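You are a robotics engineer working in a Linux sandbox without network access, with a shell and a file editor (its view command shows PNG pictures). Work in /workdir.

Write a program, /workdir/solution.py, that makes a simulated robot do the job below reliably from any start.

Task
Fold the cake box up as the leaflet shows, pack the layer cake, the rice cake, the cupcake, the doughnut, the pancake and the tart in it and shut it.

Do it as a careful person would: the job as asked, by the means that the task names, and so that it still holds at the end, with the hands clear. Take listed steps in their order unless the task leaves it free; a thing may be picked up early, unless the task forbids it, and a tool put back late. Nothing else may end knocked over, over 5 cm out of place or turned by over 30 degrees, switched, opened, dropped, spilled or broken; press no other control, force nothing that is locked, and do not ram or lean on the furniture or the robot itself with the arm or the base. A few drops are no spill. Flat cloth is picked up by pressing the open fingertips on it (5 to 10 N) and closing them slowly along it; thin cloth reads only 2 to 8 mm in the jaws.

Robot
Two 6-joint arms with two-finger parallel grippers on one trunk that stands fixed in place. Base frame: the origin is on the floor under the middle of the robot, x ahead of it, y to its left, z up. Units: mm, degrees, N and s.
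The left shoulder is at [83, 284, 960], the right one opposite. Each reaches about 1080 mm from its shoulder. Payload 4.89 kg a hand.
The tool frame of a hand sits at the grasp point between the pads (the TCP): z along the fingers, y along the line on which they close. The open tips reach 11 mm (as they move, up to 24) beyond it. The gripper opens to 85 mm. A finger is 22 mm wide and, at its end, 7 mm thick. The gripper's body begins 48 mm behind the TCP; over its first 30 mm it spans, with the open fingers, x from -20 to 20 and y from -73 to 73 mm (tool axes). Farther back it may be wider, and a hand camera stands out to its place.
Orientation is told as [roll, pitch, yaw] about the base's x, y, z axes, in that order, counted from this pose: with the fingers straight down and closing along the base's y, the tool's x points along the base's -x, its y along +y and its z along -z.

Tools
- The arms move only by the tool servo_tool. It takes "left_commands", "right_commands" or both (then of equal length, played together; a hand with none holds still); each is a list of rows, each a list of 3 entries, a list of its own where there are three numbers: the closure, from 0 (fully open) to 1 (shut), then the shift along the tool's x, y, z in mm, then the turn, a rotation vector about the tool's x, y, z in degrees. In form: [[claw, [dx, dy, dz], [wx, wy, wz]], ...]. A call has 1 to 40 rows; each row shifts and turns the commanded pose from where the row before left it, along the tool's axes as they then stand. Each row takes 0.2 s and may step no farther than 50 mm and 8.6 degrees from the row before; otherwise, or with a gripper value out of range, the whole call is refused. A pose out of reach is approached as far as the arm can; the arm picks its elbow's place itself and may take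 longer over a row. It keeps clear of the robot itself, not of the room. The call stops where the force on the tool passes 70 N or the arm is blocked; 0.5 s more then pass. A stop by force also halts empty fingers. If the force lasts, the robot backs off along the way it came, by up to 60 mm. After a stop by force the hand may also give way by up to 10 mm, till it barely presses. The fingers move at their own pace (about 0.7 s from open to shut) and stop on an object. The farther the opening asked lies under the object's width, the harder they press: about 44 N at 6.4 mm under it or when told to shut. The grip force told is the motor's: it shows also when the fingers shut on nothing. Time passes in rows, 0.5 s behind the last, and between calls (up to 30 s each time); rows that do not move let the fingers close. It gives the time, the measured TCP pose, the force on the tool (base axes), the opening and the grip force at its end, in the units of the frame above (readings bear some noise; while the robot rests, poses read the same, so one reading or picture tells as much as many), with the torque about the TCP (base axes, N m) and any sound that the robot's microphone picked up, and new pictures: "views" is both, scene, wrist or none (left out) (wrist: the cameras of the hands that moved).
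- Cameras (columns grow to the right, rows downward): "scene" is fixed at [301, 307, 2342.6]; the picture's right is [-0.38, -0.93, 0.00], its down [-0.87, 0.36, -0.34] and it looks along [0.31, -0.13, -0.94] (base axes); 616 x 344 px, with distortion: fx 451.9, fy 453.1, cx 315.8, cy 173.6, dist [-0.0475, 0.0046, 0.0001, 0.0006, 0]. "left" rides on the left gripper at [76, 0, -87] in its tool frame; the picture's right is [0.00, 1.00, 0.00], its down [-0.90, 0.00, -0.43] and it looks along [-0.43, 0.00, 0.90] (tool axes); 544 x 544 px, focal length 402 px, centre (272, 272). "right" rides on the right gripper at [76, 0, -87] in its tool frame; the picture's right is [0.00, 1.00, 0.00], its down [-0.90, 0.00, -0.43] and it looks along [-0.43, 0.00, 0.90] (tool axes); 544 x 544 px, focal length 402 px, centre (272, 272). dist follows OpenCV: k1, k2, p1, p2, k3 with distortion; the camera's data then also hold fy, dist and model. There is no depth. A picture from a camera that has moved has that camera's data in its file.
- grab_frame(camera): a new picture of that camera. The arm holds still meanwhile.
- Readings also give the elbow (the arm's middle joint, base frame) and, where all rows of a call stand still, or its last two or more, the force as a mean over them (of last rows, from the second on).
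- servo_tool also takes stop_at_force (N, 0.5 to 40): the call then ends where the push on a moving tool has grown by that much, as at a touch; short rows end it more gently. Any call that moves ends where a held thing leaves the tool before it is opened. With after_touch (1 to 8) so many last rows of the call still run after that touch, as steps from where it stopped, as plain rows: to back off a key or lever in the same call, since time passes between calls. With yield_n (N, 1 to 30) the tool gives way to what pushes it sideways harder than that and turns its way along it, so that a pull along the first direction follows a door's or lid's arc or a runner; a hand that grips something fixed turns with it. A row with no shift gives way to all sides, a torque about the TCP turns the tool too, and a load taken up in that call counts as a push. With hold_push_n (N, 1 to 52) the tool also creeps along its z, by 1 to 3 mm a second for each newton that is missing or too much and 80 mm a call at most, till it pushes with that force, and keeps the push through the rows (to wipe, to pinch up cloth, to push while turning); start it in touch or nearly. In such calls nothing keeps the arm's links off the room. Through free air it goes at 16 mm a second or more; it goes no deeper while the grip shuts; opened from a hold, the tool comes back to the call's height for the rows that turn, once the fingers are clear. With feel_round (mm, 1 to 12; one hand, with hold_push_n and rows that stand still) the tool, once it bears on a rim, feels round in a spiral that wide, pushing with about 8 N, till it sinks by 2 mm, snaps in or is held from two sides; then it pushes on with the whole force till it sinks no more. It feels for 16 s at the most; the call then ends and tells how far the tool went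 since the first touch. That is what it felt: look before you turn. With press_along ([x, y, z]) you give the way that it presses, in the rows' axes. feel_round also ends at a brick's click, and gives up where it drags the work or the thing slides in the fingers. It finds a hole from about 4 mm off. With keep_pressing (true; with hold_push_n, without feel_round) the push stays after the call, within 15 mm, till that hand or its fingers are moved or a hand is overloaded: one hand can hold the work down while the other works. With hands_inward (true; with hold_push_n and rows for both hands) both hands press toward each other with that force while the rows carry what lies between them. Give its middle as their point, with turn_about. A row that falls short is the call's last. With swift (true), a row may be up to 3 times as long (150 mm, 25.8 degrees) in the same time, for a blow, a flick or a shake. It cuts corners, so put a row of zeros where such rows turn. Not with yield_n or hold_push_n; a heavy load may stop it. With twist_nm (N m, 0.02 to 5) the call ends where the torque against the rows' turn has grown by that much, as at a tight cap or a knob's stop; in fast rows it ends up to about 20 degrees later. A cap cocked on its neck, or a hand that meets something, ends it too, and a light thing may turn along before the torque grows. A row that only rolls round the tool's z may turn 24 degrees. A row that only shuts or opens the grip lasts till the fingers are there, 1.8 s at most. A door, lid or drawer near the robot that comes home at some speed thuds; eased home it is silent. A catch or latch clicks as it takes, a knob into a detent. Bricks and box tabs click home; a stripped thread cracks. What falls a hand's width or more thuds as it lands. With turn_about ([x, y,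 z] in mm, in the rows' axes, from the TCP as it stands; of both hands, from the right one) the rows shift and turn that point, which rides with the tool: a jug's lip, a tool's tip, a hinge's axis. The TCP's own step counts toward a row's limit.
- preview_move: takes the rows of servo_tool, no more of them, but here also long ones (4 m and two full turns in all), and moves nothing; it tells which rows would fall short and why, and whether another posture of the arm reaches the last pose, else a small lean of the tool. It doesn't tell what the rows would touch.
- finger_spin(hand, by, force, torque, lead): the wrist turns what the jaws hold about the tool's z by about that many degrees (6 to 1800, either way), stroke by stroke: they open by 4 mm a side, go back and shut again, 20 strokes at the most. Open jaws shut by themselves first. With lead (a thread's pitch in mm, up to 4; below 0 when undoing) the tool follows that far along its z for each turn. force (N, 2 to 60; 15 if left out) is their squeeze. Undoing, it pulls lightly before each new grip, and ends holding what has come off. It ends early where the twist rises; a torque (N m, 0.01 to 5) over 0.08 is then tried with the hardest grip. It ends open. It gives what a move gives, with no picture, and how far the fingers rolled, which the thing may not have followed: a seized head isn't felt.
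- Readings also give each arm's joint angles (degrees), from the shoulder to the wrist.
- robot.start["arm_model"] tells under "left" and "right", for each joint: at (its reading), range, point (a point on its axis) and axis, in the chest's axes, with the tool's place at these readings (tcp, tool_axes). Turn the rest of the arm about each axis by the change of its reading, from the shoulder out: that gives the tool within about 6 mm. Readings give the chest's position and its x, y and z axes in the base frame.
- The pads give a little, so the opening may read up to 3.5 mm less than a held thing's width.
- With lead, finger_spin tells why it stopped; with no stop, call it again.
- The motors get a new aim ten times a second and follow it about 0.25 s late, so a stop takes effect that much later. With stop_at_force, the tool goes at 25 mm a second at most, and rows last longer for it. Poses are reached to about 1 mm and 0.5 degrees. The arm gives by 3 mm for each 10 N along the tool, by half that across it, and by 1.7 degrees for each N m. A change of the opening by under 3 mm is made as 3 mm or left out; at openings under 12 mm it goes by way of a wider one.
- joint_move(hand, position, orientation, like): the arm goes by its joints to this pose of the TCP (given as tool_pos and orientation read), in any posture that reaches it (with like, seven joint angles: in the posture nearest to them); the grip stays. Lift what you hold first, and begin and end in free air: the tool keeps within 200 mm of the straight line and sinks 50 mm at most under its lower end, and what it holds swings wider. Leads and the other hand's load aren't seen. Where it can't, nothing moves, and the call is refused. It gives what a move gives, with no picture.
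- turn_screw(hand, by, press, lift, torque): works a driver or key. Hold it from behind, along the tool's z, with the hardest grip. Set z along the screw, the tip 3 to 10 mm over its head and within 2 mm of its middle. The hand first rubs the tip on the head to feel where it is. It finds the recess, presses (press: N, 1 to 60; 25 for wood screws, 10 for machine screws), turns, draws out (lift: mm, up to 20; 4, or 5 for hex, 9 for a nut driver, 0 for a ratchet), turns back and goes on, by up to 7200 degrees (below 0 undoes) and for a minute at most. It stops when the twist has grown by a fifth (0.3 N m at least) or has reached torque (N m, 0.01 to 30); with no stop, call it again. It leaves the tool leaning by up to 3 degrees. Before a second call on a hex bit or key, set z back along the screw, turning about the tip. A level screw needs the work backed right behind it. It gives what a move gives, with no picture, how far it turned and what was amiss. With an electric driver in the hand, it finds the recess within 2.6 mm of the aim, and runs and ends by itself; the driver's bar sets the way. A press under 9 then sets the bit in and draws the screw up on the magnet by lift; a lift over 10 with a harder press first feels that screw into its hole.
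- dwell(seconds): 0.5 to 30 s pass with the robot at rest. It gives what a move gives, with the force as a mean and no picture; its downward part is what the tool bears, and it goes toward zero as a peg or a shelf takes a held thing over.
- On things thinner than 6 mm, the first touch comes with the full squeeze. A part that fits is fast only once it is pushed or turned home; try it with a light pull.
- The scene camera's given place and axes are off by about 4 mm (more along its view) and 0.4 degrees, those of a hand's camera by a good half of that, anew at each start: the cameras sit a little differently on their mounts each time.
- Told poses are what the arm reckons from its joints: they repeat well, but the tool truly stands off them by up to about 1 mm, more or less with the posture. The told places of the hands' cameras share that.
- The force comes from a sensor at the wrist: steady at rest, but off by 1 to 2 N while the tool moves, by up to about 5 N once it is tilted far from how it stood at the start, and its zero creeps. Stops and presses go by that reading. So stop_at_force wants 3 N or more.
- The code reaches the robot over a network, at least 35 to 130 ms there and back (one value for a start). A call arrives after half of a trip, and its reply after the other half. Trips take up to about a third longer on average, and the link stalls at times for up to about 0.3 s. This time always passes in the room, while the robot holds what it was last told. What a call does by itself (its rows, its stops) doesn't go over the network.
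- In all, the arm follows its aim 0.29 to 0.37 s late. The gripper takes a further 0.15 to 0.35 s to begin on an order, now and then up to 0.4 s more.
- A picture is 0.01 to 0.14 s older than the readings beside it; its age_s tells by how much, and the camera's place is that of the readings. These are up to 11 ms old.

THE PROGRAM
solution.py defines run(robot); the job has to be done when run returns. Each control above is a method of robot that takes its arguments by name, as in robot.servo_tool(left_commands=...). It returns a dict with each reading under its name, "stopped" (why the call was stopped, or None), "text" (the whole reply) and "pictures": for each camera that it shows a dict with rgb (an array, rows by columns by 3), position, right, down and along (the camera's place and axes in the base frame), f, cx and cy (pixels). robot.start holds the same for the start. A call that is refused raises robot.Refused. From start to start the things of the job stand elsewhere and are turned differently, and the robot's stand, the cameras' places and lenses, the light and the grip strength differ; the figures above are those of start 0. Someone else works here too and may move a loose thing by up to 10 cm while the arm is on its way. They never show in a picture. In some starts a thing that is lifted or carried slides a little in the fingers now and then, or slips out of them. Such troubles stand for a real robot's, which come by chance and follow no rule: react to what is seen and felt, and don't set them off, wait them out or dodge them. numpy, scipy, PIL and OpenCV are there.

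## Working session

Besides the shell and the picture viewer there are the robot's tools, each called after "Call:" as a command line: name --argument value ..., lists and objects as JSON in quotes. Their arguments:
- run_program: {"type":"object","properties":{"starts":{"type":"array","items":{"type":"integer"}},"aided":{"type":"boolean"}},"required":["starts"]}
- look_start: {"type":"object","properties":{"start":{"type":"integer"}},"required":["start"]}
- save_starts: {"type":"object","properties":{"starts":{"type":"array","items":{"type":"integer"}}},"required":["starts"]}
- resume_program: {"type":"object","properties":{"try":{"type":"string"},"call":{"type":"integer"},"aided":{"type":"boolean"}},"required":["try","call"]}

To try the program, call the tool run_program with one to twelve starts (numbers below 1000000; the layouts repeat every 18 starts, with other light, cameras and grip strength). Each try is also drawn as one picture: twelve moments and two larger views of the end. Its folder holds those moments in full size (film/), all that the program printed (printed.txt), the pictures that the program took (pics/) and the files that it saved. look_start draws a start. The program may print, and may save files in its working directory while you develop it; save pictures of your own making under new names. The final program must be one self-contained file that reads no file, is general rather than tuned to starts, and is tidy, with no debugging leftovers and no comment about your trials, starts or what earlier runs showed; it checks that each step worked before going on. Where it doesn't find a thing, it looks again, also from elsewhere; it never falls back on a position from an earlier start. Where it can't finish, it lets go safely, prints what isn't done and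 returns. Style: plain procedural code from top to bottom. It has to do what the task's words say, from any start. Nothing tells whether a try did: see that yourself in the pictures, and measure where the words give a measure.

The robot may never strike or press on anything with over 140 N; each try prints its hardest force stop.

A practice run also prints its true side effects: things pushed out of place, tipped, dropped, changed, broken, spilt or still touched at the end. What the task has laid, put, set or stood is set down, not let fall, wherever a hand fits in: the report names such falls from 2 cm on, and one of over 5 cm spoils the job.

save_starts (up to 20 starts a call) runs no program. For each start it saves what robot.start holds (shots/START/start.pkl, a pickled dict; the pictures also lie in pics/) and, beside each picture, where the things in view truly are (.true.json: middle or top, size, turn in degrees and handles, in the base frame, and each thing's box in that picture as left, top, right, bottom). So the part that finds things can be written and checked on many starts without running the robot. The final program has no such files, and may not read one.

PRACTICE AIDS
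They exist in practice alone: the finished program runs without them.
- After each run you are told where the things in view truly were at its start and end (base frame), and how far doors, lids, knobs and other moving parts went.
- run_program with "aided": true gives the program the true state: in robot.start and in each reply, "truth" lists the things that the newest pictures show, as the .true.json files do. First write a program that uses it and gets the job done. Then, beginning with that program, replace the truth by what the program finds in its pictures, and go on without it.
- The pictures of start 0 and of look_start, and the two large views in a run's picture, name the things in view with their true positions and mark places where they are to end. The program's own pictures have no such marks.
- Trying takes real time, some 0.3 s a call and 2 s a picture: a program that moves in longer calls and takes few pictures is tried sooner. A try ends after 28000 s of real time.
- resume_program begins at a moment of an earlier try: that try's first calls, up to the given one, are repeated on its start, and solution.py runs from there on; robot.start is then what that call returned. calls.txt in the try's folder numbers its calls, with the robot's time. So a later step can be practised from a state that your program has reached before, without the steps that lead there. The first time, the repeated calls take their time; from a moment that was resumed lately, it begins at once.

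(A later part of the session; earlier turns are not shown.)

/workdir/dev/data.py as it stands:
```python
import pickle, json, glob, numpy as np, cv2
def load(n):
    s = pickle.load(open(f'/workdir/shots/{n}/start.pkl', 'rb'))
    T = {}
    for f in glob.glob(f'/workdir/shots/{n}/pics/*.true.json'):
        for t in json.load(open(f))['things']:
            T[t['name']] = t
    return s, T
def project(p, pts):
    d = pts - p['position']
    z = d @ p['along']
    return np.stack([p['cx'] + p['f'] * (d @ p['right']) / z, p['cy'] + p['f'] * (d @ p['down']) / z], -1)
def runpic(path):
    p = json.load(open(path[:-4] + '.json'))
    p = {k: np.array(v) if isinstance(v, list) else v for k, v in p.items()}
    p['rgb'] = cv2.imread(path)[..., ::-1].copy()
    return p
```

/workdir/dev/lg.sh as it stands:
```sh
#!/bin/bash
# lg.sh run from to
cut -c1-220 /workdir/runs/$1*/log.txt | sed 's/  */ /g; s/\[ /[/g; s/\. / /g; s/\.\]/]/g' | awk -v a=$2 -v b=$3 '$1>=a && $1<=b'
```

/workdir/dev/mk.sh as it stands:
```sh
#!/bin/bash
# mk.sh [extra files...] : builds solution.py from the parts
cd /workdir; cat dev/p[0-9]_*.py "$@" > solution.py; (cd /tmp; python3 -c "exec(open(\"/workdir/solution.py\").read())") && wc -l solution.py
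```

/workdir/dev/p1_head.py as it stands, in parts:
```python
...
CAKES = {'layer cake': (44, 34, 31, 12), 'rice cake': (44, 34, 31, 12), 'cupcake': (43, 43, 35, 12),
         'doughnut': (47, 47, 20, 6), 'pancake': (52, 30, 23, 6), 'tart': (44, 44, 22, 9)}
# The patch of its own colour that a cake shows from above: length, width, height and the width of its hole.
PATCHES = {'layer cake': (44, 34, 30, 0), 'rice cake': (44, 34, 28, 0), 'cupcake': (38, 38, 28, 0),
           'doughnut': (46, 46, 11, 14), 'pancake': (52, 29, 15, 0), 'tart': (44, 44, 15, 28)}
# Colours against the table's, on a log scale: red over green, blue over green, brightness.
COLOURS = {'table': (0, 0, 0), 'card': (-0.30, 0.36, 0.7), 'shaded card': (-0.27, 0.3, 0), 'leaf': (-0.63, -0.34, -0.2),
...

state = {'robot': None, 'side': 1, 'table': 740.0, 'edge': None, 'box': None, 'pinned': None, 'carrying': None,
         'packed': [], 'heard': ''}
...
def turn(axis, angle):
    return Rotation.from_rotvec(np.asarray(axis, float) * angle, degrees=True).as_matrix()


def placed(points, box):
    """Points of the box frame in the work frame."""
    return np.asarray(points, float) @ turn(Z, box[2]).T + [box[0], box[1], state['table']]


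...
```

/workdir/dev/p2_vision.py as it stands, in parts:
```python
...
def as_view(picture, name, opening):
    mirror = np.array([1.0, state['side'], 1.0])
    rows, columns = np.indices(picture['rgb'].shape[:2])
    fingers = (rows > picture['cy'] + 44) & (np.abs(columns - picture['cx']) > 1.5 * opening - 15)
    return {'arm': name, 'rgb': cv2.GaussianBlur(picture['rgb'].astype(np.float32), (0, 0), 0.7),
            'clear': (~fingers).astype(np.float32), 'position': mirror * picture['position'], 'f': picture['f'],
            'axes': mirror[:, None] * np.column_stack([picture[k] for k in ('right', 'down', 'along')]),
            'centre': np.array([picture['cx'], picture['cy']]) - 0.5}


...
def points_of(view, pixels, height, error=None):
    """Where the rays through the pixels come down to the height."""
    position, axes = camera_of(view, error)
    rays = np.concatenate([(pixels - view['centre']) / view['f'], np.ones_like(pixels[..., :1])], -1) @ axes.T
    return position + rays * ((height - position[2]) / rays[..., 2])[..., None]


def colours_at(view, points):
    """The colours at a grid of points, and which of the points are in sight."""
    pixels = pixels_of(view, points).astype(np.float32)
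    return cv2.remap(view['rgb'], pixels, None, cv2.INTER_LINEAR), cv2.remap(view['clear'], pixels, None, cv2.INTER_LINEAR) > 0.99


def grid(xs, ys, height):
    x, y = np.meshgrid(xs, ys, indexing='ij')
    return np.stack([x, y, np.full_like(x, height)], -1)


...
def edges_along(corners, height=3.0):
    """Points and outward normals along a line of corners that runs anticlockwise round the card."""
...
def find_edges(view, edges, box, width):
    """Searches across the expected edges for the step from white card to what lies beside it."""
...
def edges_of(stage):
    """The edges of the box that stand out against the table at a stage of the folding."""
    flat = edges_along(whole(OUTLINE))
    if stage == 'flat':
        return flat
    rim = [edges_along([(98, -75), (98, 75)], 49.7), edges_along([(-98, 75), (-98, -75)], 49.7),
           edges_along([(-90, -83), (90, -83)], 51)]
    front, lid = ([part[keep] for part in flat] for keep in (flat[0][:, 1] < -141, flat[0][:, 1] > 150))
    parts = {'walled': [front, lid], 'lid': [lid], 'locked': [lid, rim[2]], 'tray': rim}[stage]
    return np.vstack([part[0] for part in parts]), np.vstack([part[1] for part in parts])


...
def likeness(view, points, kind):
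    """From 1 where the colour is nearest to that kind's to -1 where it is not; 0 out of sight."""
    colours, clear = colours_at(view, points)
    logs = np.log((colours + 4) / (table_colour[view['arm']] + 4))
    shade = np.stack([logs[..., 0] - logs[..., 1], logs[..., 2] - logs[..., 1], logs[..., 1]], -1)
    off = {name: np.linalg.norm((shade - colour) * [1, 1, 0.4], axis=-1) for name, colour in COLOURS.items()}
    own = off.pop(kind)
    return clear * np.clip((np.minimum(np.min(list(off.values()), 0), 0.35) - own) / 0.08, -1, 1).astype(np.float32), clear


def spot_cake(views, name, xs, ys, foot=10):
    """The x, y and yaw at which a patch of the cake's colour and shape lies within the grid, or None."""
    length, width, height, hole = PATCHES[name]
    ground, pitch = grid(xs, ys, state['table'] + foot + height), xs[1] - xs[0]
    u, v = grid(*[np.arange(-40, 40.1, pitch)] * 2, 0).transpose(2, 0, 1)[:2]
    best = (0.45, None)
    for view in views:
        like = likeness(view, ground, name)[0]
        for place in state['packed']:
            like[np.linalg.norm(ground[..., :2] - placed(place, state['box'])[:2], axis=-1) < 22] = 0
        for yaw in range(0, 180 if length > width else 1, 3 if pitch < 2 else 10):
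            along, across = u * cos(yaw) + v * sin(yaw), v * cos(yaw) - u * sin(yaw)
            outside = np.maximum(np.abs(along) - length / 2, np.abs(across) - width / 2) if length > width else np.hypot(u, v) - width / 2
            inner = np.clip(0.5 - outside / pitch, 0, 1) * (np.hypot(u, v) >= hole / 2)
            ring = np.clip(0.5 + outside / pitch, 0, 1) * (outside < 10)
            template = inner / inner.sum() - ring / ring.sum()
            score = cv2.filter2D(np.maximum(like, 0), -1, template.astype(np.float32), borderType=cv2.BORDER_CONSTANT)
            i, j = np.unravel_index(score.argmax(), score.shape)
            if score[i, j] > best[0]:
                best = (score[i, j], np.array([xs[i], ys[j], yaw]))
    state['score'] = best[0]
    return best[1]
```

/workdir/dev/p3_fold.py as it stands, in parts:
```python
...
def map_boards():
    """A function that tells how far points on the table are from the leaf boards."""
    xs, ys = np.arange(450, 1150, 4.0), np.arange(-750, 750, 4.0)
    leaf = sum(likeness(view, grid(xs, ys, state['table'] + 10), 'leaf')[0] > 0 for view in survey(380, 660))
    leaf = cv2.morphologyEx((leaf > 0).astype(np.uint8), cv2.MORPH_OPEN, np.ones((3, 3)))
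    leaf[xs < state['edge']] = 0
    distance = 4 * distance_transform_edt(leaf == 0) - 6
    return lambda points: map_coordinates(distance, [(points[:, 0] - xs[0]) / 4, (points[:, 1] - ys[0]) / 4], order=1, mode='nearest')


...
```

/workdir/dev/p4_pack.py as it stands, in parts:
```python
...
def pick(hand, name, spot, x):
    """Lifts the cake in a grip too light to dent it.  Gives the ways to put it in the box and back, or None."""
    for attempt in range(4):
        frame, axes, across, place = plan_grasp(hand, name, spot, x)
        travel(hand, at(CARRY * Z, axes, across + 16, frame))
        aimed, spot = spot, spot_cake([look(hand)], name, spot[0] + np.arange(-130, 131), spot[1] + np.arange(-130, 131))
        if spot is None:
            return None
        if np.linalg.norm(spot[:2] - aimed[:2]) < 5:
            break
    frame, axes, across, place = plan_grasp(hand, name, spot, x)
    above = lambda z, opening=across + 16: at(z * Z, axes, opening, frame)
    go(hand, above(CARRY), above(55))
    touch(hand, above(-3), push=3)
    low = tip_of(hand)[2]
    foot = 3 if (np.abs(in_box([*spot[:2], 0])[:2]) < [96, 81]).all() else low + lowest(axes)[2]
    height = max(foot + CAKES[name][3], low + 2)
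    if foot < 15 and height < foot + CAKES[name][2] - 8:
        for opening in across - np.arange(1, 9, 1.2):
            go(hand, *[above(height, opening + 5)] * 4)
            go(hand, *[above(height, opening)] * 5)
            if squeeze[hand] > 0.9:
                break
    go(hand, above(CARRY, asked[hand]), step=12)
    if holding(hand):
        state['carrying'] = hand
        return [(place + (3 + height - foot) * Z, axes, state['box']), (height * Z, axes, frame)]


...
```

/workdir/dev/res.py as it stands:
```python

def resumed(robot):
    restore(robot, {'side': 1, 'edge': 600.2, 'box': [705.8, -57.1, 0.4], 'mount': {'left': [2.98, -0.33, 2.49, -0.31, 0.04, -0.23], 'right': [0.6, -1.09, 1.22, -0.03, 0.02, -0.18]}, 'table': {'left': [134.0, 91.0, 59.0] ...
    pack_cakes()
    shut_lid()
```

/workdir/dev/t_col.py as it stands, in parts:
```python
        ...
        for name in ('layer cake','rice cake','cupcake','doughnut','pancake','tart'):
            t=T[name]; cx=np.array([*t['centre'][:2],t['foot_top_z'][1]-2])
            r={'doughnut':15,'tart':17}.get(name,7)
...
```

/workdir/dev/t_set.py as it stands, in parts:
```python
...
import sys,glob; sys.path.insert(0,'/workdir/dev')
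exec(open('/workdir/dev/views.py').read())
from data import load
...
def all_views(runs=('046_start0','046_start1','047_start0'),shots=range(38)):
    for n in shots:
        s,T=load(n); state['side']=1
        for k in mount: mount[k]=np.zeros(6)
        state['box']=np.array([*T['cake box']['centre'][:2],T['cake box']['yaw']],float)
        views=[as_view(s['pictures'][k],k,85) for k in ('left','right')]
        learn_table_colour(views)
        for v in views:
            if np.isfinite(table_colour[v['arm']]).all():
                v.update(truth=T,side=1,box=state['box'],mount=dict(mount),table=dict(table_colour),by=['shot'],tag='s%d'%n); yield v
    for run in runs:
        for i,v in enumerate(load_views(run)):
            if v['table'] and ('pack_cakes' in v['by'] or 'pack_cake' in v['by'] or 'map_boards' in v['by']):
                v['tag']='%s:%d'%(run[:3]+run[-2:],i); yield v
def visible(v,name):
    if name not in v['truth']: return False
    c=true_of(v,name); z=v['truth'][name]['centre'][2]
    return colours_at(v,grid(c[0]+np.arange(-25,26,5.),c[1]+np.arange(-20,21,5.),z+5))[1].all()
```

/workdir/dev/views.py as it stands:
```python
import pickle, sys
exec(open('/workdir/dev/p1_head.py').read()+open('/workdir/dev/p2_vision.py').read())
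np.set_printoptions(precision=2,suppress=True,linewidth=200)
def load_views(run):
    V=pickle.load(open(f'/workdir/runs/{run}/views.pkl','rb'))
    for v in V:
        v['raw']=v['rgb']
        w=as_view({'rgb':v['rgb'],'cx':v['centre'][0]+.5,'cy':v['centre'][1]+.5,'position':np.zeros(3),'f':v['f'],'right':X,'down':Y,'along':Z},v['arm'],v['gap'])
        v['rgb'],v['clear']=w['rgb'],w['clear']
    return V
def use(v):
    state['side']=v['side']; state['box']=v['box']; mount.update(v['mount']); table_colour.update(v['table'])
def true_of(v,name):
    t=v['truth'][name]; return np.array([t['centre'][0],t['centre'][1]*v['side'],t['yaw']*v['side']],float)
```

View /tmp/a.png

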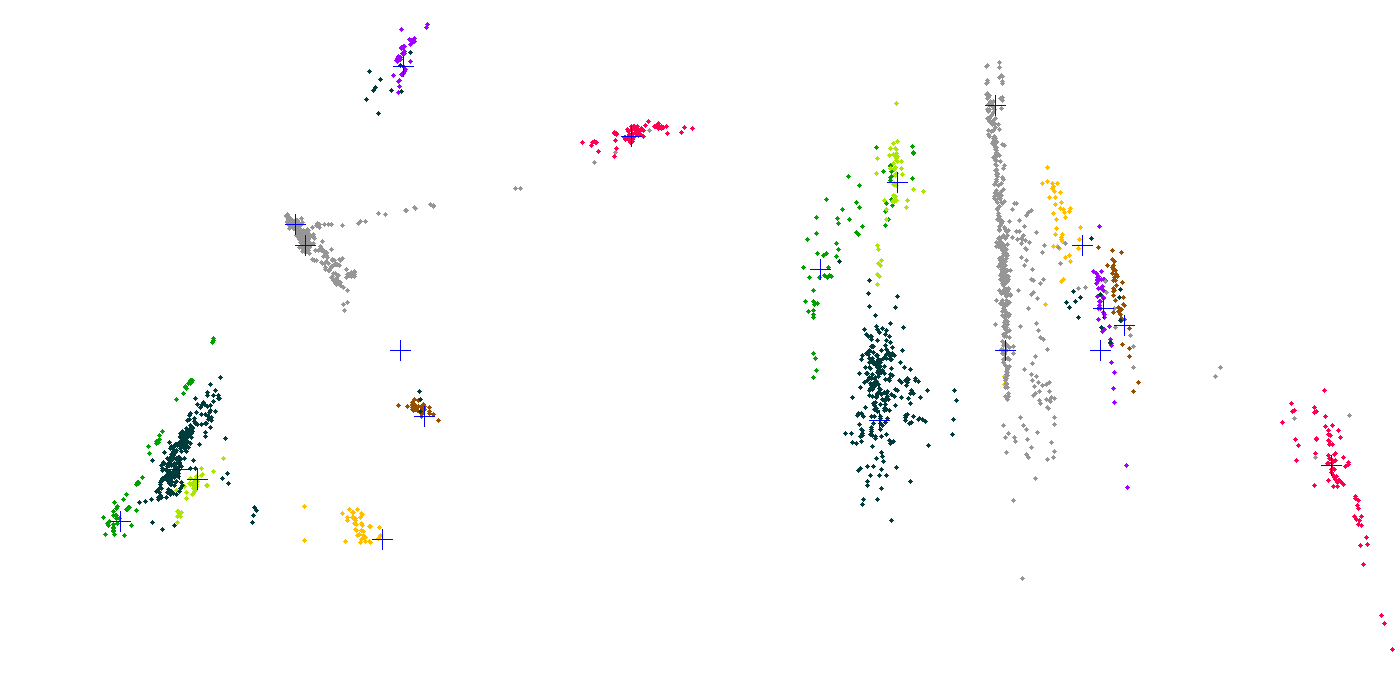

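```bash
cd /workdir; python3 - <<'E'
p='dev/p1_head.py'; s=open(p).read()
a=s.index("# Colours against the table's"); b=s.index("state = {")
s=s[:a]+'''# Colours against the table's, in shade and in glare, on a log scale: red over green, blue over green, brightness.
COLOURS = {'table': [(0.03, -0.03, -0.3), (-0.04, 0.05, 0.15)], 'card': [(-0.2, 0.25, -0.2), (-0.31, 0.38, 0.8)],
           'leaf': [(-0.68, -0.42, -0.3), (-0.52, -0.1, 0.12)], 'layer cake': [(0.82, 0.63, -0.75), (0.53, 0.58, -0.15)],
           'rice cake': [(-0.83, -0.5, 0.1), (-0.54, 0.02, 0.58)], 'cupcake': [(0.06, 0.92, -0.3), (0, 0.76, 0.22)],
           'doughnut': [(0.12, -0.2, -0.15), (0.03, -0.16, 0.28)], 'pancake': [(-0.64, -0.5, 0.15), (-0.54, -0.32, 0.6)],
           'tart': [(-0.03, -0.56, 0.1), (-0.15, -0.47, 0.48)]}

'''+s[b:]
open(p,'w').write(s)
p='dev/p2_vision.py'; s=open(p).read()
s=s.replace("""    shade = np.stack([logs[..., 0] - logs[..., 1], logs[..., 2] - logs[..., 1], logs[..., 1]], -1)
    off = {name: np.linalg.norm((shade - colour) * [1, 1, 0.4], axis=-1) for name, colour in COLOURS.items()}
    own = off.pop(kind)
    return clear * np.clip((np.minimum(np.min(list(off.values()), 0), 0.35) - own) / 0.08, -1, 1).astype(np.float32), clear
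""","""    tone, off = np.stack([logs[..., 0] - logs[..., 1], logs[..., 2] - logs[..., 1], 0.4 * logs[..., 1]], -1), {}
    for name, ends in COLOURS.items():
        dull, shiny = np.array(ends) * [1, 1, 0.4]
        share = np.clip((tone - dull) @ (shiny - dull) / np.sum((shiny - dull) ** 2), 0, 1)
        off[name] = np.linalg.norm(tone - dull - share[..., None] * (shiny - dull), axis=-1)
    own = off.pop(kind)
    return clear * np.clip((np.minimum(np.min(list(off.values()), 0), 0.3) - own) / 0.05, 0, 1).astype(np.float32)
""")
s=s.replace("From 1 where the colour is nearest to that kind's to -1 where it is not; 0 out of sight.","1 where the colour is nearest to that kind's, 0 where it is not or out of sight.")
s=s.replace("like = likeness(view, ground, name)[0]","like = likeness(view, ground, name)").replace("cv2.filter2D(np.maximum(like, 0), -1,","cv2.filter2D(like, -1,")
open(p,'w').write(s)
p='dev/p3_fold.py'; s=open(p).read()
s=s.replace("'leaf')[0] > 0 for","'leaf') > 0 for")
open(p,'w').write(s)
E
cat > dev/t_cake2.py <<'E'
exec(open('/workdir/dev/t_set.py').read().replace("exec(open('/workdir/dev/views.py').read())",open('/workdir/dev/views.py').read().replace("p2_vision.py').read())","p2_vision.py').read().replace('best = (0.45, None)','best = (0.25, None)'))")))
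import sys
D={k:[] for k in CAKES}; tiles={k:[] for k in CAKES}; false=[]
kw=dict(runs=sys.argv[1:],shots=[]) if len(sys.argv)>1 else {}
for v in all_views(**kw):
    use(v)
    close=v['position'][2]<1000
    for name in CAKES:
        if name not in v['truth']: continue
        c=true_of(v,name); foot=v['truth'][name]['foot_top_z'][0]-740
        cam=v['position']
        r=spot_cake([v],name,np.arange(600,1120,2.),np.arange(-450,450,2.)+cam[1].round(),foot=foot); sc=state['score']
        if r is not None and np.linalg.norm(r[:2]-c[:2])>25 and sc>0.4: false.append('%s %s %s %.2f'%(v['tag'],name[:4],r[:2],sc))
        if visible(v,name):
            ok=r is not None and np.linalg.norm(r[:2]-c[:2])<25
            D[name].append((sc if ok else 0,v['tag'],close))
            g=grid(np.arange(40,-40,-1.)+c[0],np.arange(40,-40,-1.)+c[1],740+foot+PATCHES[name][2])
            tiles[name].append((sc if ok else 0,np.vstack([np.repeat((likeness(v,g,name)*255).astype('u1')[...,None],3,2),colours_at(v,g)[0].astype('u1')])))
for k,v in D.items():
    v.sort(); print(k,len(v),'median %.2f'%(v[len(v)//2][0] if v else 0),' '.join('%s%s=%.2f'%(t,'c'*int(c),s) for s,t,c in v[:7]))
print('false',*false,sep='\n ')
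cv2.imwrite('/tmp/a.png',np.vstack([np.hstack(([t for _,t in sorted(v,key=lambda a:a[0])]*20)[:14]) for v in tiles.values() if v])[...,::-1])
E
time python3 dev/t_cake2.py
```

```text
layer cake 76 median 0.93 046t0:78=0.90 046t0:64=0.90 047t0:15c=0.90 047t0:6c=0.90 s6=0.90 s22=0.90 046t1:33=0.90
rice cake 61 median 0.90 046t0:80=0.56 046t0:91=0.57 046t0:86=0.58 046t0:90=0.59 046t0:79c=0.59 046t0:67=0.63 046t0:73=0.65
cupcake 47 median 0.91 046t0:76=0.85 046t0:89=0.86 046t0:63=0.86 046t0:50=0.87 s29=0.87 s2=0.88 046t1:51=0.88
doughnut 41 median 0.87 s1=0.78 s37=0.80 s10=0.81 047t0:20=0.85 046t0:64=0.85 046t1:34=0.86 047t0:19c=0.86
pancake 52 median 0.90 s29=0.70 s30=0.75 s11=0.77 046t0:50=0.79 046t0:63=0.80 046t0:89=0.80 046t0:76=0.81
tart 41 median 0.85 s5=0.73 s1=0.74 s10=0.76 s37=0.76 s16=0.77 s18=0.78 s4=0.79
false
 046t1:49 rice [ 732. -465.] 0.49
real	2m29.104s
user	2m24.713s
sys	0m1.783s
```

View /tmp/a.png

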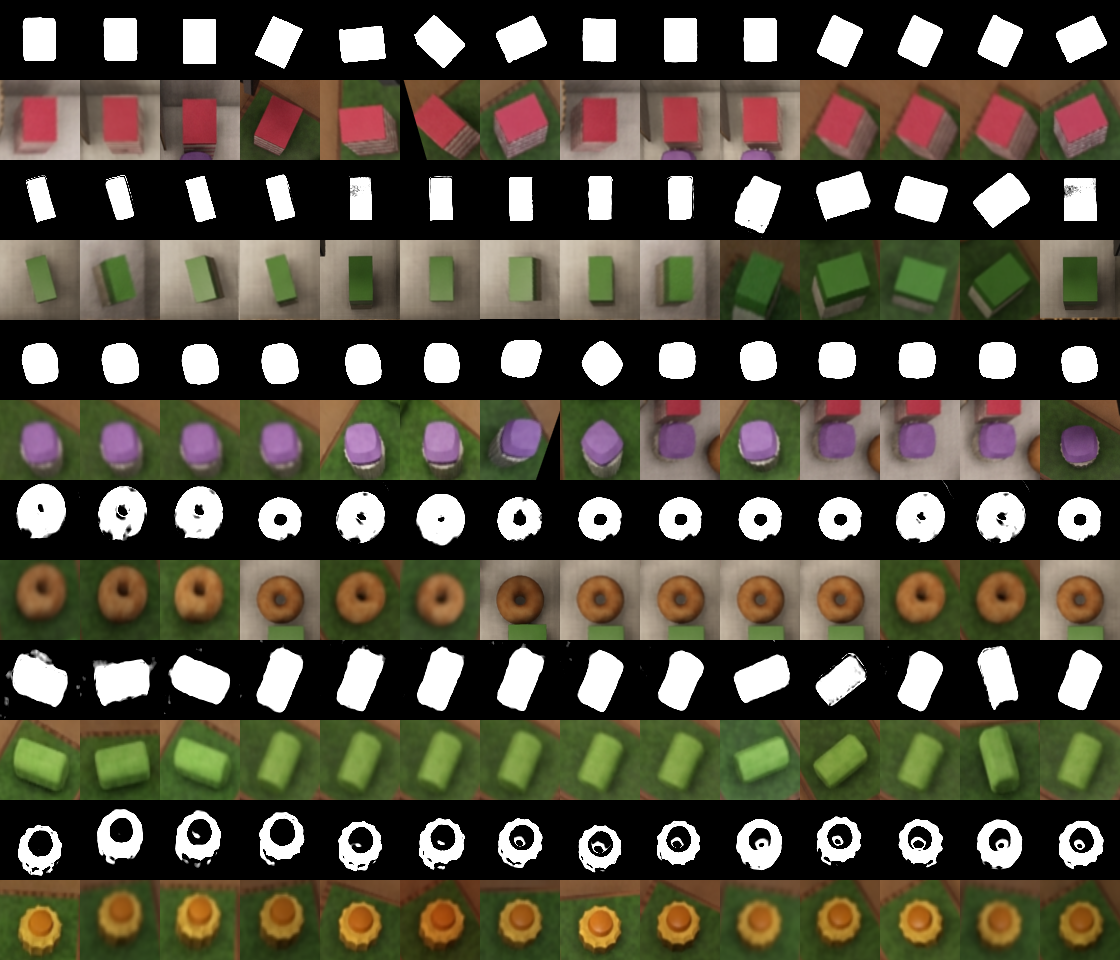

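```bash
cd /workdir; sed -i "s/'rice cake': \[(-0.83, -0.5, 0.1)/'rice cake': [(-0.83, -0.52, 0)/" dev/p1_head.py; sed -i 's/best = (0.45, None)/best = (0.55, None)/' dev/p2_vision.py; sed -i 's/(0.45, None)/(0.55, None)/' dev/t_cake2.py; python3 - <<'E'
exec(open('/workdir/dev/t_set.py').read())
D={k:[] for k in CAKES}; R={}
for v in all_views(shots=[]):
    use(v)
    if v['tag'].startswith('046t0') and int(v['tag'][6:])>55: continue
    for name in CAKES:
        if visible(v,name):
            c=true_of(v,name); foot=v['truth'][name]['foot_top_z'][0]-740
            r=spot_cake([v],name,c[0]+np.arange(-60,61),c[1]+np.arange(-60,61),foot=foot)
            if r is None: print('none',v['tag'],name); continue
            d=(c[:2]-v['position'][:2])/(v['position'][2]-765)
            D[name].append((*d,*(r[:2]-c[:2])))
    if 'locate' in v['by']:
        t=true_of(v,'cake box'); t[2]=(t[2]+90)%180-90
        e=edges_of('tray'); good,pix,clear=find_edges(v,e,t,6)
        exp=placed(e[0][good],t); m=((points_of(v,pix,exp[:,2])-exp)*(e[1][good]@turn(Z,t[2]).T)).sum(1)
        hand='F' if (v['arm']=='right')==(v['side']>0) else 'L'
        for n,x in zip(e[1][good],m): R.setdefault((v['tag'][:5],hand,tuple(n[:2].astype(int).tolist())),[]).append(x)
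for k,a in D.items():
    a=np.array(a); d=a[:,:2].ravel(); e=a[:,2:].ravel(); h=d@e/(d@d); print(k,len(a),'add height %.1f'%h,'rms %.1f -> %.1f'%(e.std(),(e-h*d).std()))
for k in sorted(R): print(k,len(R[k]),np.percentile(R[k],[10,50,90]))
E
```

```text
layer cake 45 add height -0.3 rms 0.9 -> 0.9
rice cake 37 add height 1.7 rms 0.9 -> 0.9
cupcake 30 add height -2.5 rms 1.8 -> 1.4
doughnut 21 add height 4.3 rms 1.3 -> 0.7
pancake 26 add height -0.2 rms 1.1 -> 1.1
tart 16 add height -0.8 rms 1.0 -> 0.9
('046t0', 'F', (-1, 0)) 131 [-3.21 -2.74 -2.25]
('046t0', 'F', (0, -1)) 172 [-0.37  0.12  0.63]
('046t0', 'F', (1, 0)) 144 [-0.62 -0.07  0.55]
('046t0', 'L', (-1, 0)) 61 [-2.78 -2.34 -0.81]
('046t0', 'L', (1, 0)) 117 [-1.18 -0.78 -0.31]
('046t1', 'F', (-1, 0)) 106 [-3.06 -2.8  -2.21]
('046t1', 'F', (0, -1)) 129 [1.42 1.53 1.63]
('046t1', 'F', (1, 0)) 108 [-1.03 -0.75  0.29]
('046t1', 'L', (-1, 0)) 46 [-6.3  -2.61 -1.43]
('046t1', 'L', (1, 0)) 90 [-1.91 -1.59 -1.21]
('047t0', 'F', (-1, 0)) 335 [-3.2  -2.13 -1.38]
('047t0', 'F', (0, -1)) 430 [-0.44  0.09  0.65]
('047t0', 'F', (1, 0)) 360 [-1.37 -0.45  0.65]
('047t0', 'L', (-1, 0)) 155 [-2.58 -1.32  0.14]
('047t0', 'L', (1, 0)) 294 [-2.14 -1.4  -0.43]
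```

```bash
cd /workdir; python3 - <<'E'
p='dev/p1_head.py'; s=open(p).read()
s=s.replace("'rice cake': (44, 34, 28, 0), 'cupcake': (38, 38, 28, 0)","'rice cake': (44, 34, 30, 0), 'cupcake': (38, 38, 24, 0)").replace("(46, 46, 11, 14)","(46, 46, 15, 14)")
open(p,'w').write(s)
p='dev/p2_vision.py'; s=open(p).read()
s=s.replace("edges_along([(98, -75), (98, 75)], 49.7), edges_along([(-98, 75), (-98, -75)], 49.7)","edges_along([(97, -75), (97, 75)], 49.7), edges_along([(-95.3, 75), (-95.3, -75)], 49.7)").replace("[(-90, -83), (90, -83)], 51","[(-90, -83.5), (90, -83.5)], 51")
open(p,'w').write(s)
p='dev/p4_pack.py'; s=open(p).read()
s=s.replace("np.arange(1, 9, 1.2)","np.arange(1.5, 9, 1.2)").replace("squeeze[hand] > 0.9","squeeze[hand] > 1.1")
open(p,'w').write(s)
E
dev/mk.sh dev/debug.py dev/res.py
```

```text
1136 solution.py
```

Call:
resume_program --try "046_start0" --call 200 --aided true

```text
start 0: the program ran to its end; ended at 821 s after 164 calls; force stops 0; side effects: kuih cupcake broken; picture: runs/048_start0/film.png
truly, at the start (base frame, mm): cake box middle [842.0, 8.0, 741.0], turned 17.0 degrees; layer cake middle [879.0, 631.0, 765.0], turned 155.0 degrees; cake box inside top [841.0, 10.0, 743.0], turned 17.0 degrees; rice cake middle [758.0, -331.0, 765.0], turned -52.0 degrees; cupcake middle [831.0, 561.0, 767.0], turned 143.0 degrees; doughnut middle [833.0, -290.0, 760.0], turned -64.0 degrees; pancake middle [782.0, 491.0, 761.0], turned 158.0 degrees; tart middle [908.0, -250.0, 761.0], turned -49.0 degrees; cake box lid flap middle [751.0, 297.0, 741.0], turned to 0.0 degrees (shut 90.0, open 0.0); cake box left lid wing middle [674.0, 175.0, 741.0], turned to 0.0 degrees (shut 90.0, open 0.0); cake box lid middle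 [780.0, 205.0, 741.0], turned to 0.0 degrees (shut 90.0, open 0.0); leaf board middle [831.0, 561.0, 745.0], turned 148.0 degrees; cake box right lid wing middle [885.0, 241.0, 741.0], turned to 0.0 degrees (shut 90.0, open 0.0); cake box left back ear middle [695.0, 72.0, 741.0], turned to 0.0 degrees (shut 90.0, open 0.0); cake box back wall middle [810.0, 109.0, 741.0], turned to -0.0 degrees (shut 90.0, open 0.0)
truly, at the end (base frame, mm): cake box middle [706.0, -60.0, 741.0], turned 0.0 degrees; layer cake middle [761.0, -24.0, 758.0], turned -180.0 degrees; cake box inside top [706.0, -58.0, 743.0], turned 0.0 degrees; rice cake middle [655.0, -90.0, 758.0], turned 0.0 degrees; cupcake middle [711.0, -22.0, 760.0], turned 135.0 degrees; doughnut middle [708.0, -84.0, 753.0], turned -71.0 degrees; pancake middle [656.0, -24.0, 754.0], turned -179.0 degrees; tart middle [761.0, -84.0, 754.0], turned -60.0 degrees; cake box lid middle [706.0, -53.0, 787.0], turned to 94.1 degrees (shut 90.0, open 0.0); cake box back wall middle [706.0, 22.0, 766.0], turned to 87.5 degrees (shut 90.0, open 0.0); cake box wall top middle [707.0, -139.0, 789.0], turned to 92.0 degrees (shut 90.0, open 0.0); cake box left back ear middle [636.0, 18.0, 766.0], turned to 89.4 degrees (shut 90.0, open 0.0); cake box right back ear middle [776.0, 19.0, 766.0], turned to 89.4 degrees (shut 90.0, open 0.0); cake box left lid wing middle [617.0, -56.0, 769.0], turned to 99.2 degrees (shut 90.0, open 0.0); cake box right lid wing middle [796.0, -55.0, 769.0], turned to 98.6 degrees (shut 90.0, open 0.0); cake box left side middle [610.0, -61.0, 766.0], turned to 89.5 degrees (shut 90.0, open 0.0)
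truly, parts that move: cake box lid flap turns from 90 (shut) to 0 (open) degrees: 0 at the start, 0 to 103.8 on the way, 85.6 at the end; cake box left lid wing turns from 90 (shut) to 0 (open) degrees: 0 at the start, 0 to 99.7 on the way, 99.2 at the end; cake box lid turns from 90 (shut) to 0 (open) degrees: 0 at the start, -0.4 to 94.1 on the way, 94.1 at the end; cake box right lid wing turns from 90 (shut) to 0 (open) degrees: 0 at the start, 0 to 99 on the way, 98.6 at the end; cake box left back ear turns from 90 (shut) to 0 (open) degrees: 0 at the start, 0 to 97.3 on the way, 89.4 at the end; cake box back wall turns from 90 (shut) to 0 (open) degrees: -0 at the start, -0 to 90.8 on the way, 87.5 at the end; cake box wall top turns from 90 (shut) to 0 (open) degrees: 92 at the start, 92 to 92 on the way, 92 at the end; cake box inner wall turns from 90 (shut) to 0 (open) degrees: 87.2 at the start, 87.2 to 87.2 on the way, 87.2 at the end
```

```bash
cd /workdir; cut -c1-200 runs/048*/trace.txt
```

```text
locate #207 tray [706.4 -56.3   0.4] err[0.4 0.7 0.4] 0.91 fw=89 iw=87 llw=100 ls=90 lf=48 rlw=99 wt=92
  seen layer [877.2 633.  156. ] err[-1.8  2. ] yaw1 0.96
pick #217 layer cake L (array([53., 35., 15.]), np.float64(21.7)) gap31.0 sq1.9
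locate #227 tray [706.6 -56.2   0.5] err[0.6 0.8 0.5] 0.93 
  seen layer [760.3 -19.8   0. ] err[-1.7  2.2] yaw0 0.95
pack_cake #227 layer cake true(array([ 2.7, -1.2, 18. ]), 0, -180.0)
  seen rice  [ 758.2 -329.   129. ] err[0.2 2. ] yaw1 0.93
pick #235 rice cake F (array([-53., -31.,  15.]), np.float64(21.9)) gap32.4 sq1.2
locate #245 tray [706.3 -56.3   0.5] err[0.3 0.7 0.5] 0.83 
  seen rice  [655.6 -86.7   0. ] err[0.6 0.3] yaw0 0.92
pack_cake #245 rice cake true(array([ 1.4,  0.7, 18. ]), 0, 0.0)
  seen cupca [829.2 562.    0. ] err[-1.8  1. ] yaw37 0.93
pick #264 cupcake L (array([ 4. , 38.5, 15. ]), np.float64(21.8)) gap35.6 sq1.1
locate #274 tray [706.4 -56.3   0.5] err[0.4 0.7 0.5] 0.91 
  seen cupca [712.1 -17.8   0. ] err[0.1 1.2] yaw45 0.92
pack_cake #274 cupcake true(array([ 1.9, -1.3, 20. ]), 0, 135.0)
  seen dough [ 832.2 -290.     0. ] err[-0.8  0. ] yaw64 0.91
pick #284 doughnut F (array([  0. , -24.5,   9. ]), np.float64(15.8)) gap43.2 sq1.1
locate #294 tray [706.4 -56.2   0.5] err[0.4 0.8 0.5] 0.82 
  seen dough [707.6 -81.7   0. ] err[-0.4 -0.7] yaw72 0.81
pack_cake #294 doughnut true(array([ 1.4, -0.3, 13. ]), 0, -72.0)
  seen panca [781.2 493.  159. ] err[-0.8  2. ] yaw1 0.90
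pick #302 pancake L (array([-49.,  37.,   9.]), np.float64(15.4)) gap28.8 sq1.1
locate #312 tray [706.7 -56.1   0.4] err[0.7 0.9 0.4] 0.87 
  seen panca [657.5 -21.5   0. ] err[ 0.5 -0.5] yaw0 0.82
pack_cake #312 pancake true(array([-0.5, -1.5, 14. ]), 0, -180.0)
  seen tart [ 907.2 -250.     0. ] err[-0.8  0. ] yaw49 0.80
pick #327 tart F (array([ 53., -26.,  12.]), np.float64(19.0)) gap38.5 sq1.8
locate #337 tray [706.6 -56.4   0.4] err[0.6 0.6 0.4] 0.84 
  seen tart [760.7 -81.1   0. ] err[-0.3  0.9] yaw60 0.65
pack_cake #337 tart true(array([ 1.3,  0.1, 14. ]), 0, -60.0)
locate #340 tray [706.5 -56.6   0.4] err[0.5 0.4 0.4] 0.86 
tip_lid_o #347 bw=91 fw=89 iw=87 lbe=97 l=64 lf=48 rbe=95 wt=92
tuck_flap #358 bw=88 fw=89 iw=87 lbe=89 l=94 lf=86 rbe=89 wt=92
lid_is_sh #364 True (48, np.float64(0.9505382660999169)) bw=88 lbe=89 llw=99 ls=90 l=94 rbe=89 rlw=99 wt=92
```

```bash
cd /workdir; for r in "047 253 266" "048 249 269" "048 315 332" "048 277 284"; do echo $r; dev/lg.sh $r | sed -E 's/\[7[0-9. -]*\] //; s/ [a-z]+=[0-9-]+//g; s/[FL]\[[-0-9. ]*\]\[[-0-9. ]*\] g85\/[0-9.]*//' | cut -c1-120; done; python3 - <<'E'
exec(open('/workdir/dev/views.py').read())
V=load_views('048_start0'); ims=[]
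P=[v for v in V if v['by'][-1]=='pick']; Q=[v for v in V if v['by'][-1]=='pack_cake']
ims=[cv2.resize(v['raw'][172:372,172:372],(400,400)) for v in (P[2],Q[2],P[5],Q[5])]
L=[v for v in V if 'shut_lid' in v['by']]
cv2.imwrite('/tmp/a.png',np.vstack([np.hstack(ims),cv2.resize(np.hstack([v['raw'] for v in (L[0],L[2],L[3])]),(1600,533))])[...,::-1])
E
```

```text
047 253 266
253 583.8 pack_cake/pick  L[124.4 617.9 54.8][0.1 -0.1 0.3] g59/0.0
254 587.9 pick/touch  L[123.9 617.8 9.8][0.4 -0.1 2.1] g59/0.1
255 590.1 pack_cake/pick  L[123.8 618 21.7][0.7 0.1 0.2] g46/0.0
256 592.0 pack_cake/pick  L[124.1 618.6 21.6][0 0.7 0.6] g42/0.1
257 593.7 pack_cake/pick  L[124.1 618.6 22.3][0.2 0.8 0.6] g46/0.1
258 595.9 pack_cake/pick  L[124.1 618.6 21.6][0 0.8 0.7] g41/0.1
259 597.4 pack_cake/pick  L[124.1 618.6 22.2][-0.1 0.6 0.7] g44/0.1
260 599.3 pack_cake/pick  L[124.1 618.6 21.9][0 0.7 1.5] g38/1.4
261 601.2 pack_cake/pick  L[124.2 618.7 84.6][-0.6 -0.3 0.2] g38/1.2
262 607.0 set_down/travel  L[0.8 38.7 84.5][0.1 0.5 0.1] g38/1.6
263 610.5 set_down/touch  L[4 39.3 28.4][0.1 -0.3 -0.5] g38/2.3
264 613.8 set_down/touch  L[3.8 39.1 15 ][-0.2 0 1.8] g38/1.6
265 616.2 pack_cake/set_down  L[3.9 39.3 15.2][0.1 0.2 0.7] g48/0.1
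266 618.5 pack_cake/set_down  L[3.8 39.1 84.2][-0.4 -0.2 -0.5] g58/0.0
048 249 269
249 582.5 pack_cake/pick  L[127.2 616.8 55 ][0 0 0.2] g59/0.2
250 586.7 pick/touch  L[127.8 617.3 9.8][-0 -0.1 0.4] g59/0.3
251 588.2 pack_cake/pick  L[127.8 617.5 21.7][0.2 -0.3 0.8] g47/0.1
252 590.1 pack_cake/pick  L[127.5 617 21.9][0.7 -0.3 0.3] g42/0.1
253 591.7 pack_cake/pick  L[127.7 617.4 21.6][0.3 0.4 0.8] g46/0.0
254 593.8 pack_cake/pick  L[127.6 617.1 22 ][0.3 0.2 0 ] g39/0.7
255 595.5 pack_cake/pick  L[127.7 617.2 21.2][0.2 0.2 -0.3] g44/0.1
256 597.9 pack_cake/pick  L[127.5 617.1 22 ][0.1 -0 0.5] g39/0.9
257 599.8 pack_cake/pick  L[127.6 617.1 21.4][0.4 0.6 0.1] g43/0.1
258 601.8 pack_cake/pick  L[127.7 617.2 21.9][0 0.4 0.1] g38/1.0
259 603.3 pack_cake/pick  L[127.4 617.2 21.3][-0.1 -0.1 0.3] g42/0.0
260 605.5 pack_cake/pick  L[127.4 617 21.5][-0 -0.3 -0.3] g37/0.0
261 606.4 pack_cake/pick  L[127.4 617 21.6][-0.1 -0.4 -0.5] g37/0.8
262 608.0 pack_cake/pick  L[127.4 617 22 ][0.1 -0.3 -0.4] g40/0.1
263 610.1 pack_cake/pick  L[127.4 617 21.8][0 0.2 0.4] g36/1.7
264 612.0 pack_cake/pick  L[127.6 617.6 85 ][-0.2 0.1 -0.1] g36/1.1
265 617.8 set_down/travel  L[3.9 38.3 85.2][-1.1 -0.1 -0.2] g36/1.0
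266 621.3 set_down/touch  L[4.6 38.2 29.2][0.1 0.2 0.2] g36/1.7
267 624.6 set_down/touch  L[4.6 38.3 15.1][-0.1 0 0.3] g36/1.3
268 627.0 pack_cake/set_down  L[4.6 38.3 16 ][-0 -0.2 0.2] g44/0.0
269 629.3 pack_cake/set_down  L[4.7 38.7 85.1][0.1 -0 -0.8] g54/0.1
048 315 332
316 717.8 pack_cake/pick F[199.9 -195.5 56.3][0.5 0.3 -1 ] g60/0.1 
317 722.0 pick/touch F[199.2 -195.8 10 ][0.3 0.4 1 ] g60/0.1 
318 724.1 pack_cake/pick F[199.3 -195.5 19 ][0.7 0.6 -0.6] g47/0.0 
319 726.3 pack_cake/pick F[199.4 -195.6 19.1][0.9 0.7 -0.8] g42/0.4 
320 728.0 pack_cake/pick F[199.5 -195.9 18.9][0.3 0.3 -0.6] g46/0.0 
321 729.9 pack_cake/pick F[199.2 -195.7 18.8][0.3 0.2 -0.6] g42/0.3 
322 731.5 pack_cake/pick F[199.2 -195.7 19.5][0.3 0.6 -0.8] g46/0.2 
323 733.3 pack_cake/pick F[199.1 -195.7 18.6][0.9 0.6 -0.5] g40/0.8 
324 734.3 pack_cake/pick F[199.2 -195.7 18.8][0.6 0.5 -0.6] g40/0.3 
325 735.8 pack_cake/pick F[199.2 -195.7 19.4][0.3 0.4 -0.6] g44/0.0 
326 738.1 pack_cake/pick F[199.2 -195.5 19.4][0.2 0.2 0.5] g38/2.1 
327 740.1 pack_cake/pick F[199.3 -195.7 85.5][0.7 -0.1 -0.7] g38/1.8 
328 742.4 set_down/travel F[52.7 -26 84.7][0.3 -0.2 -0.4] g38/1.4 
329 746.1 set_down/touch F[52.7 -26 26.2][0.1 0.3 -0.5] g38/1.4 
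330 749.5 set_down/touch F[53.3 -25.9 12.6][0.5 -0.3 -0.5] g38/1.2 
331 751.8 pack_cake/set_down F[53.3 -25.9 13.8][0.2 -0.2 -0.5] g47/0.0 
332 754.1 pack_cake/set_down F[53.2 -26.2 85.8][0.2 0.4 -1.1] g57/0.1 
048 277 284
278 639.9 pack_cake/pick F[124.7 -234.6 55.7][0.3 0.6 0.3] g63/0.1 
279 644.1 pick/touch F[124.3 -234.3 9.8][0.6 -0.1 0.6] g63/0.1 
280 645.6 pack_cake/pick F[124 -235.6 15.4][0.3 -0.3 -0.6] g50/0.1 
281 647.8 pack_cake/pick F[123.7 -235.4 15.4][0.3 0.2 -1 ] g46/1.0 
282 649.3 pack_cake/pick F[123.7 -235.4 16.1][0.5 -0 -0.5] g50/0.0 
283 651.6 pack_cake/pick F[123.8 -235.4 15.4][0.6 -0.2 -0.4] g43/1.3 
284 653.6 pack_cake/pick F[123.6 -234.8 85 ][-0.1 -0.7 -0.6] g43/1.1 
```

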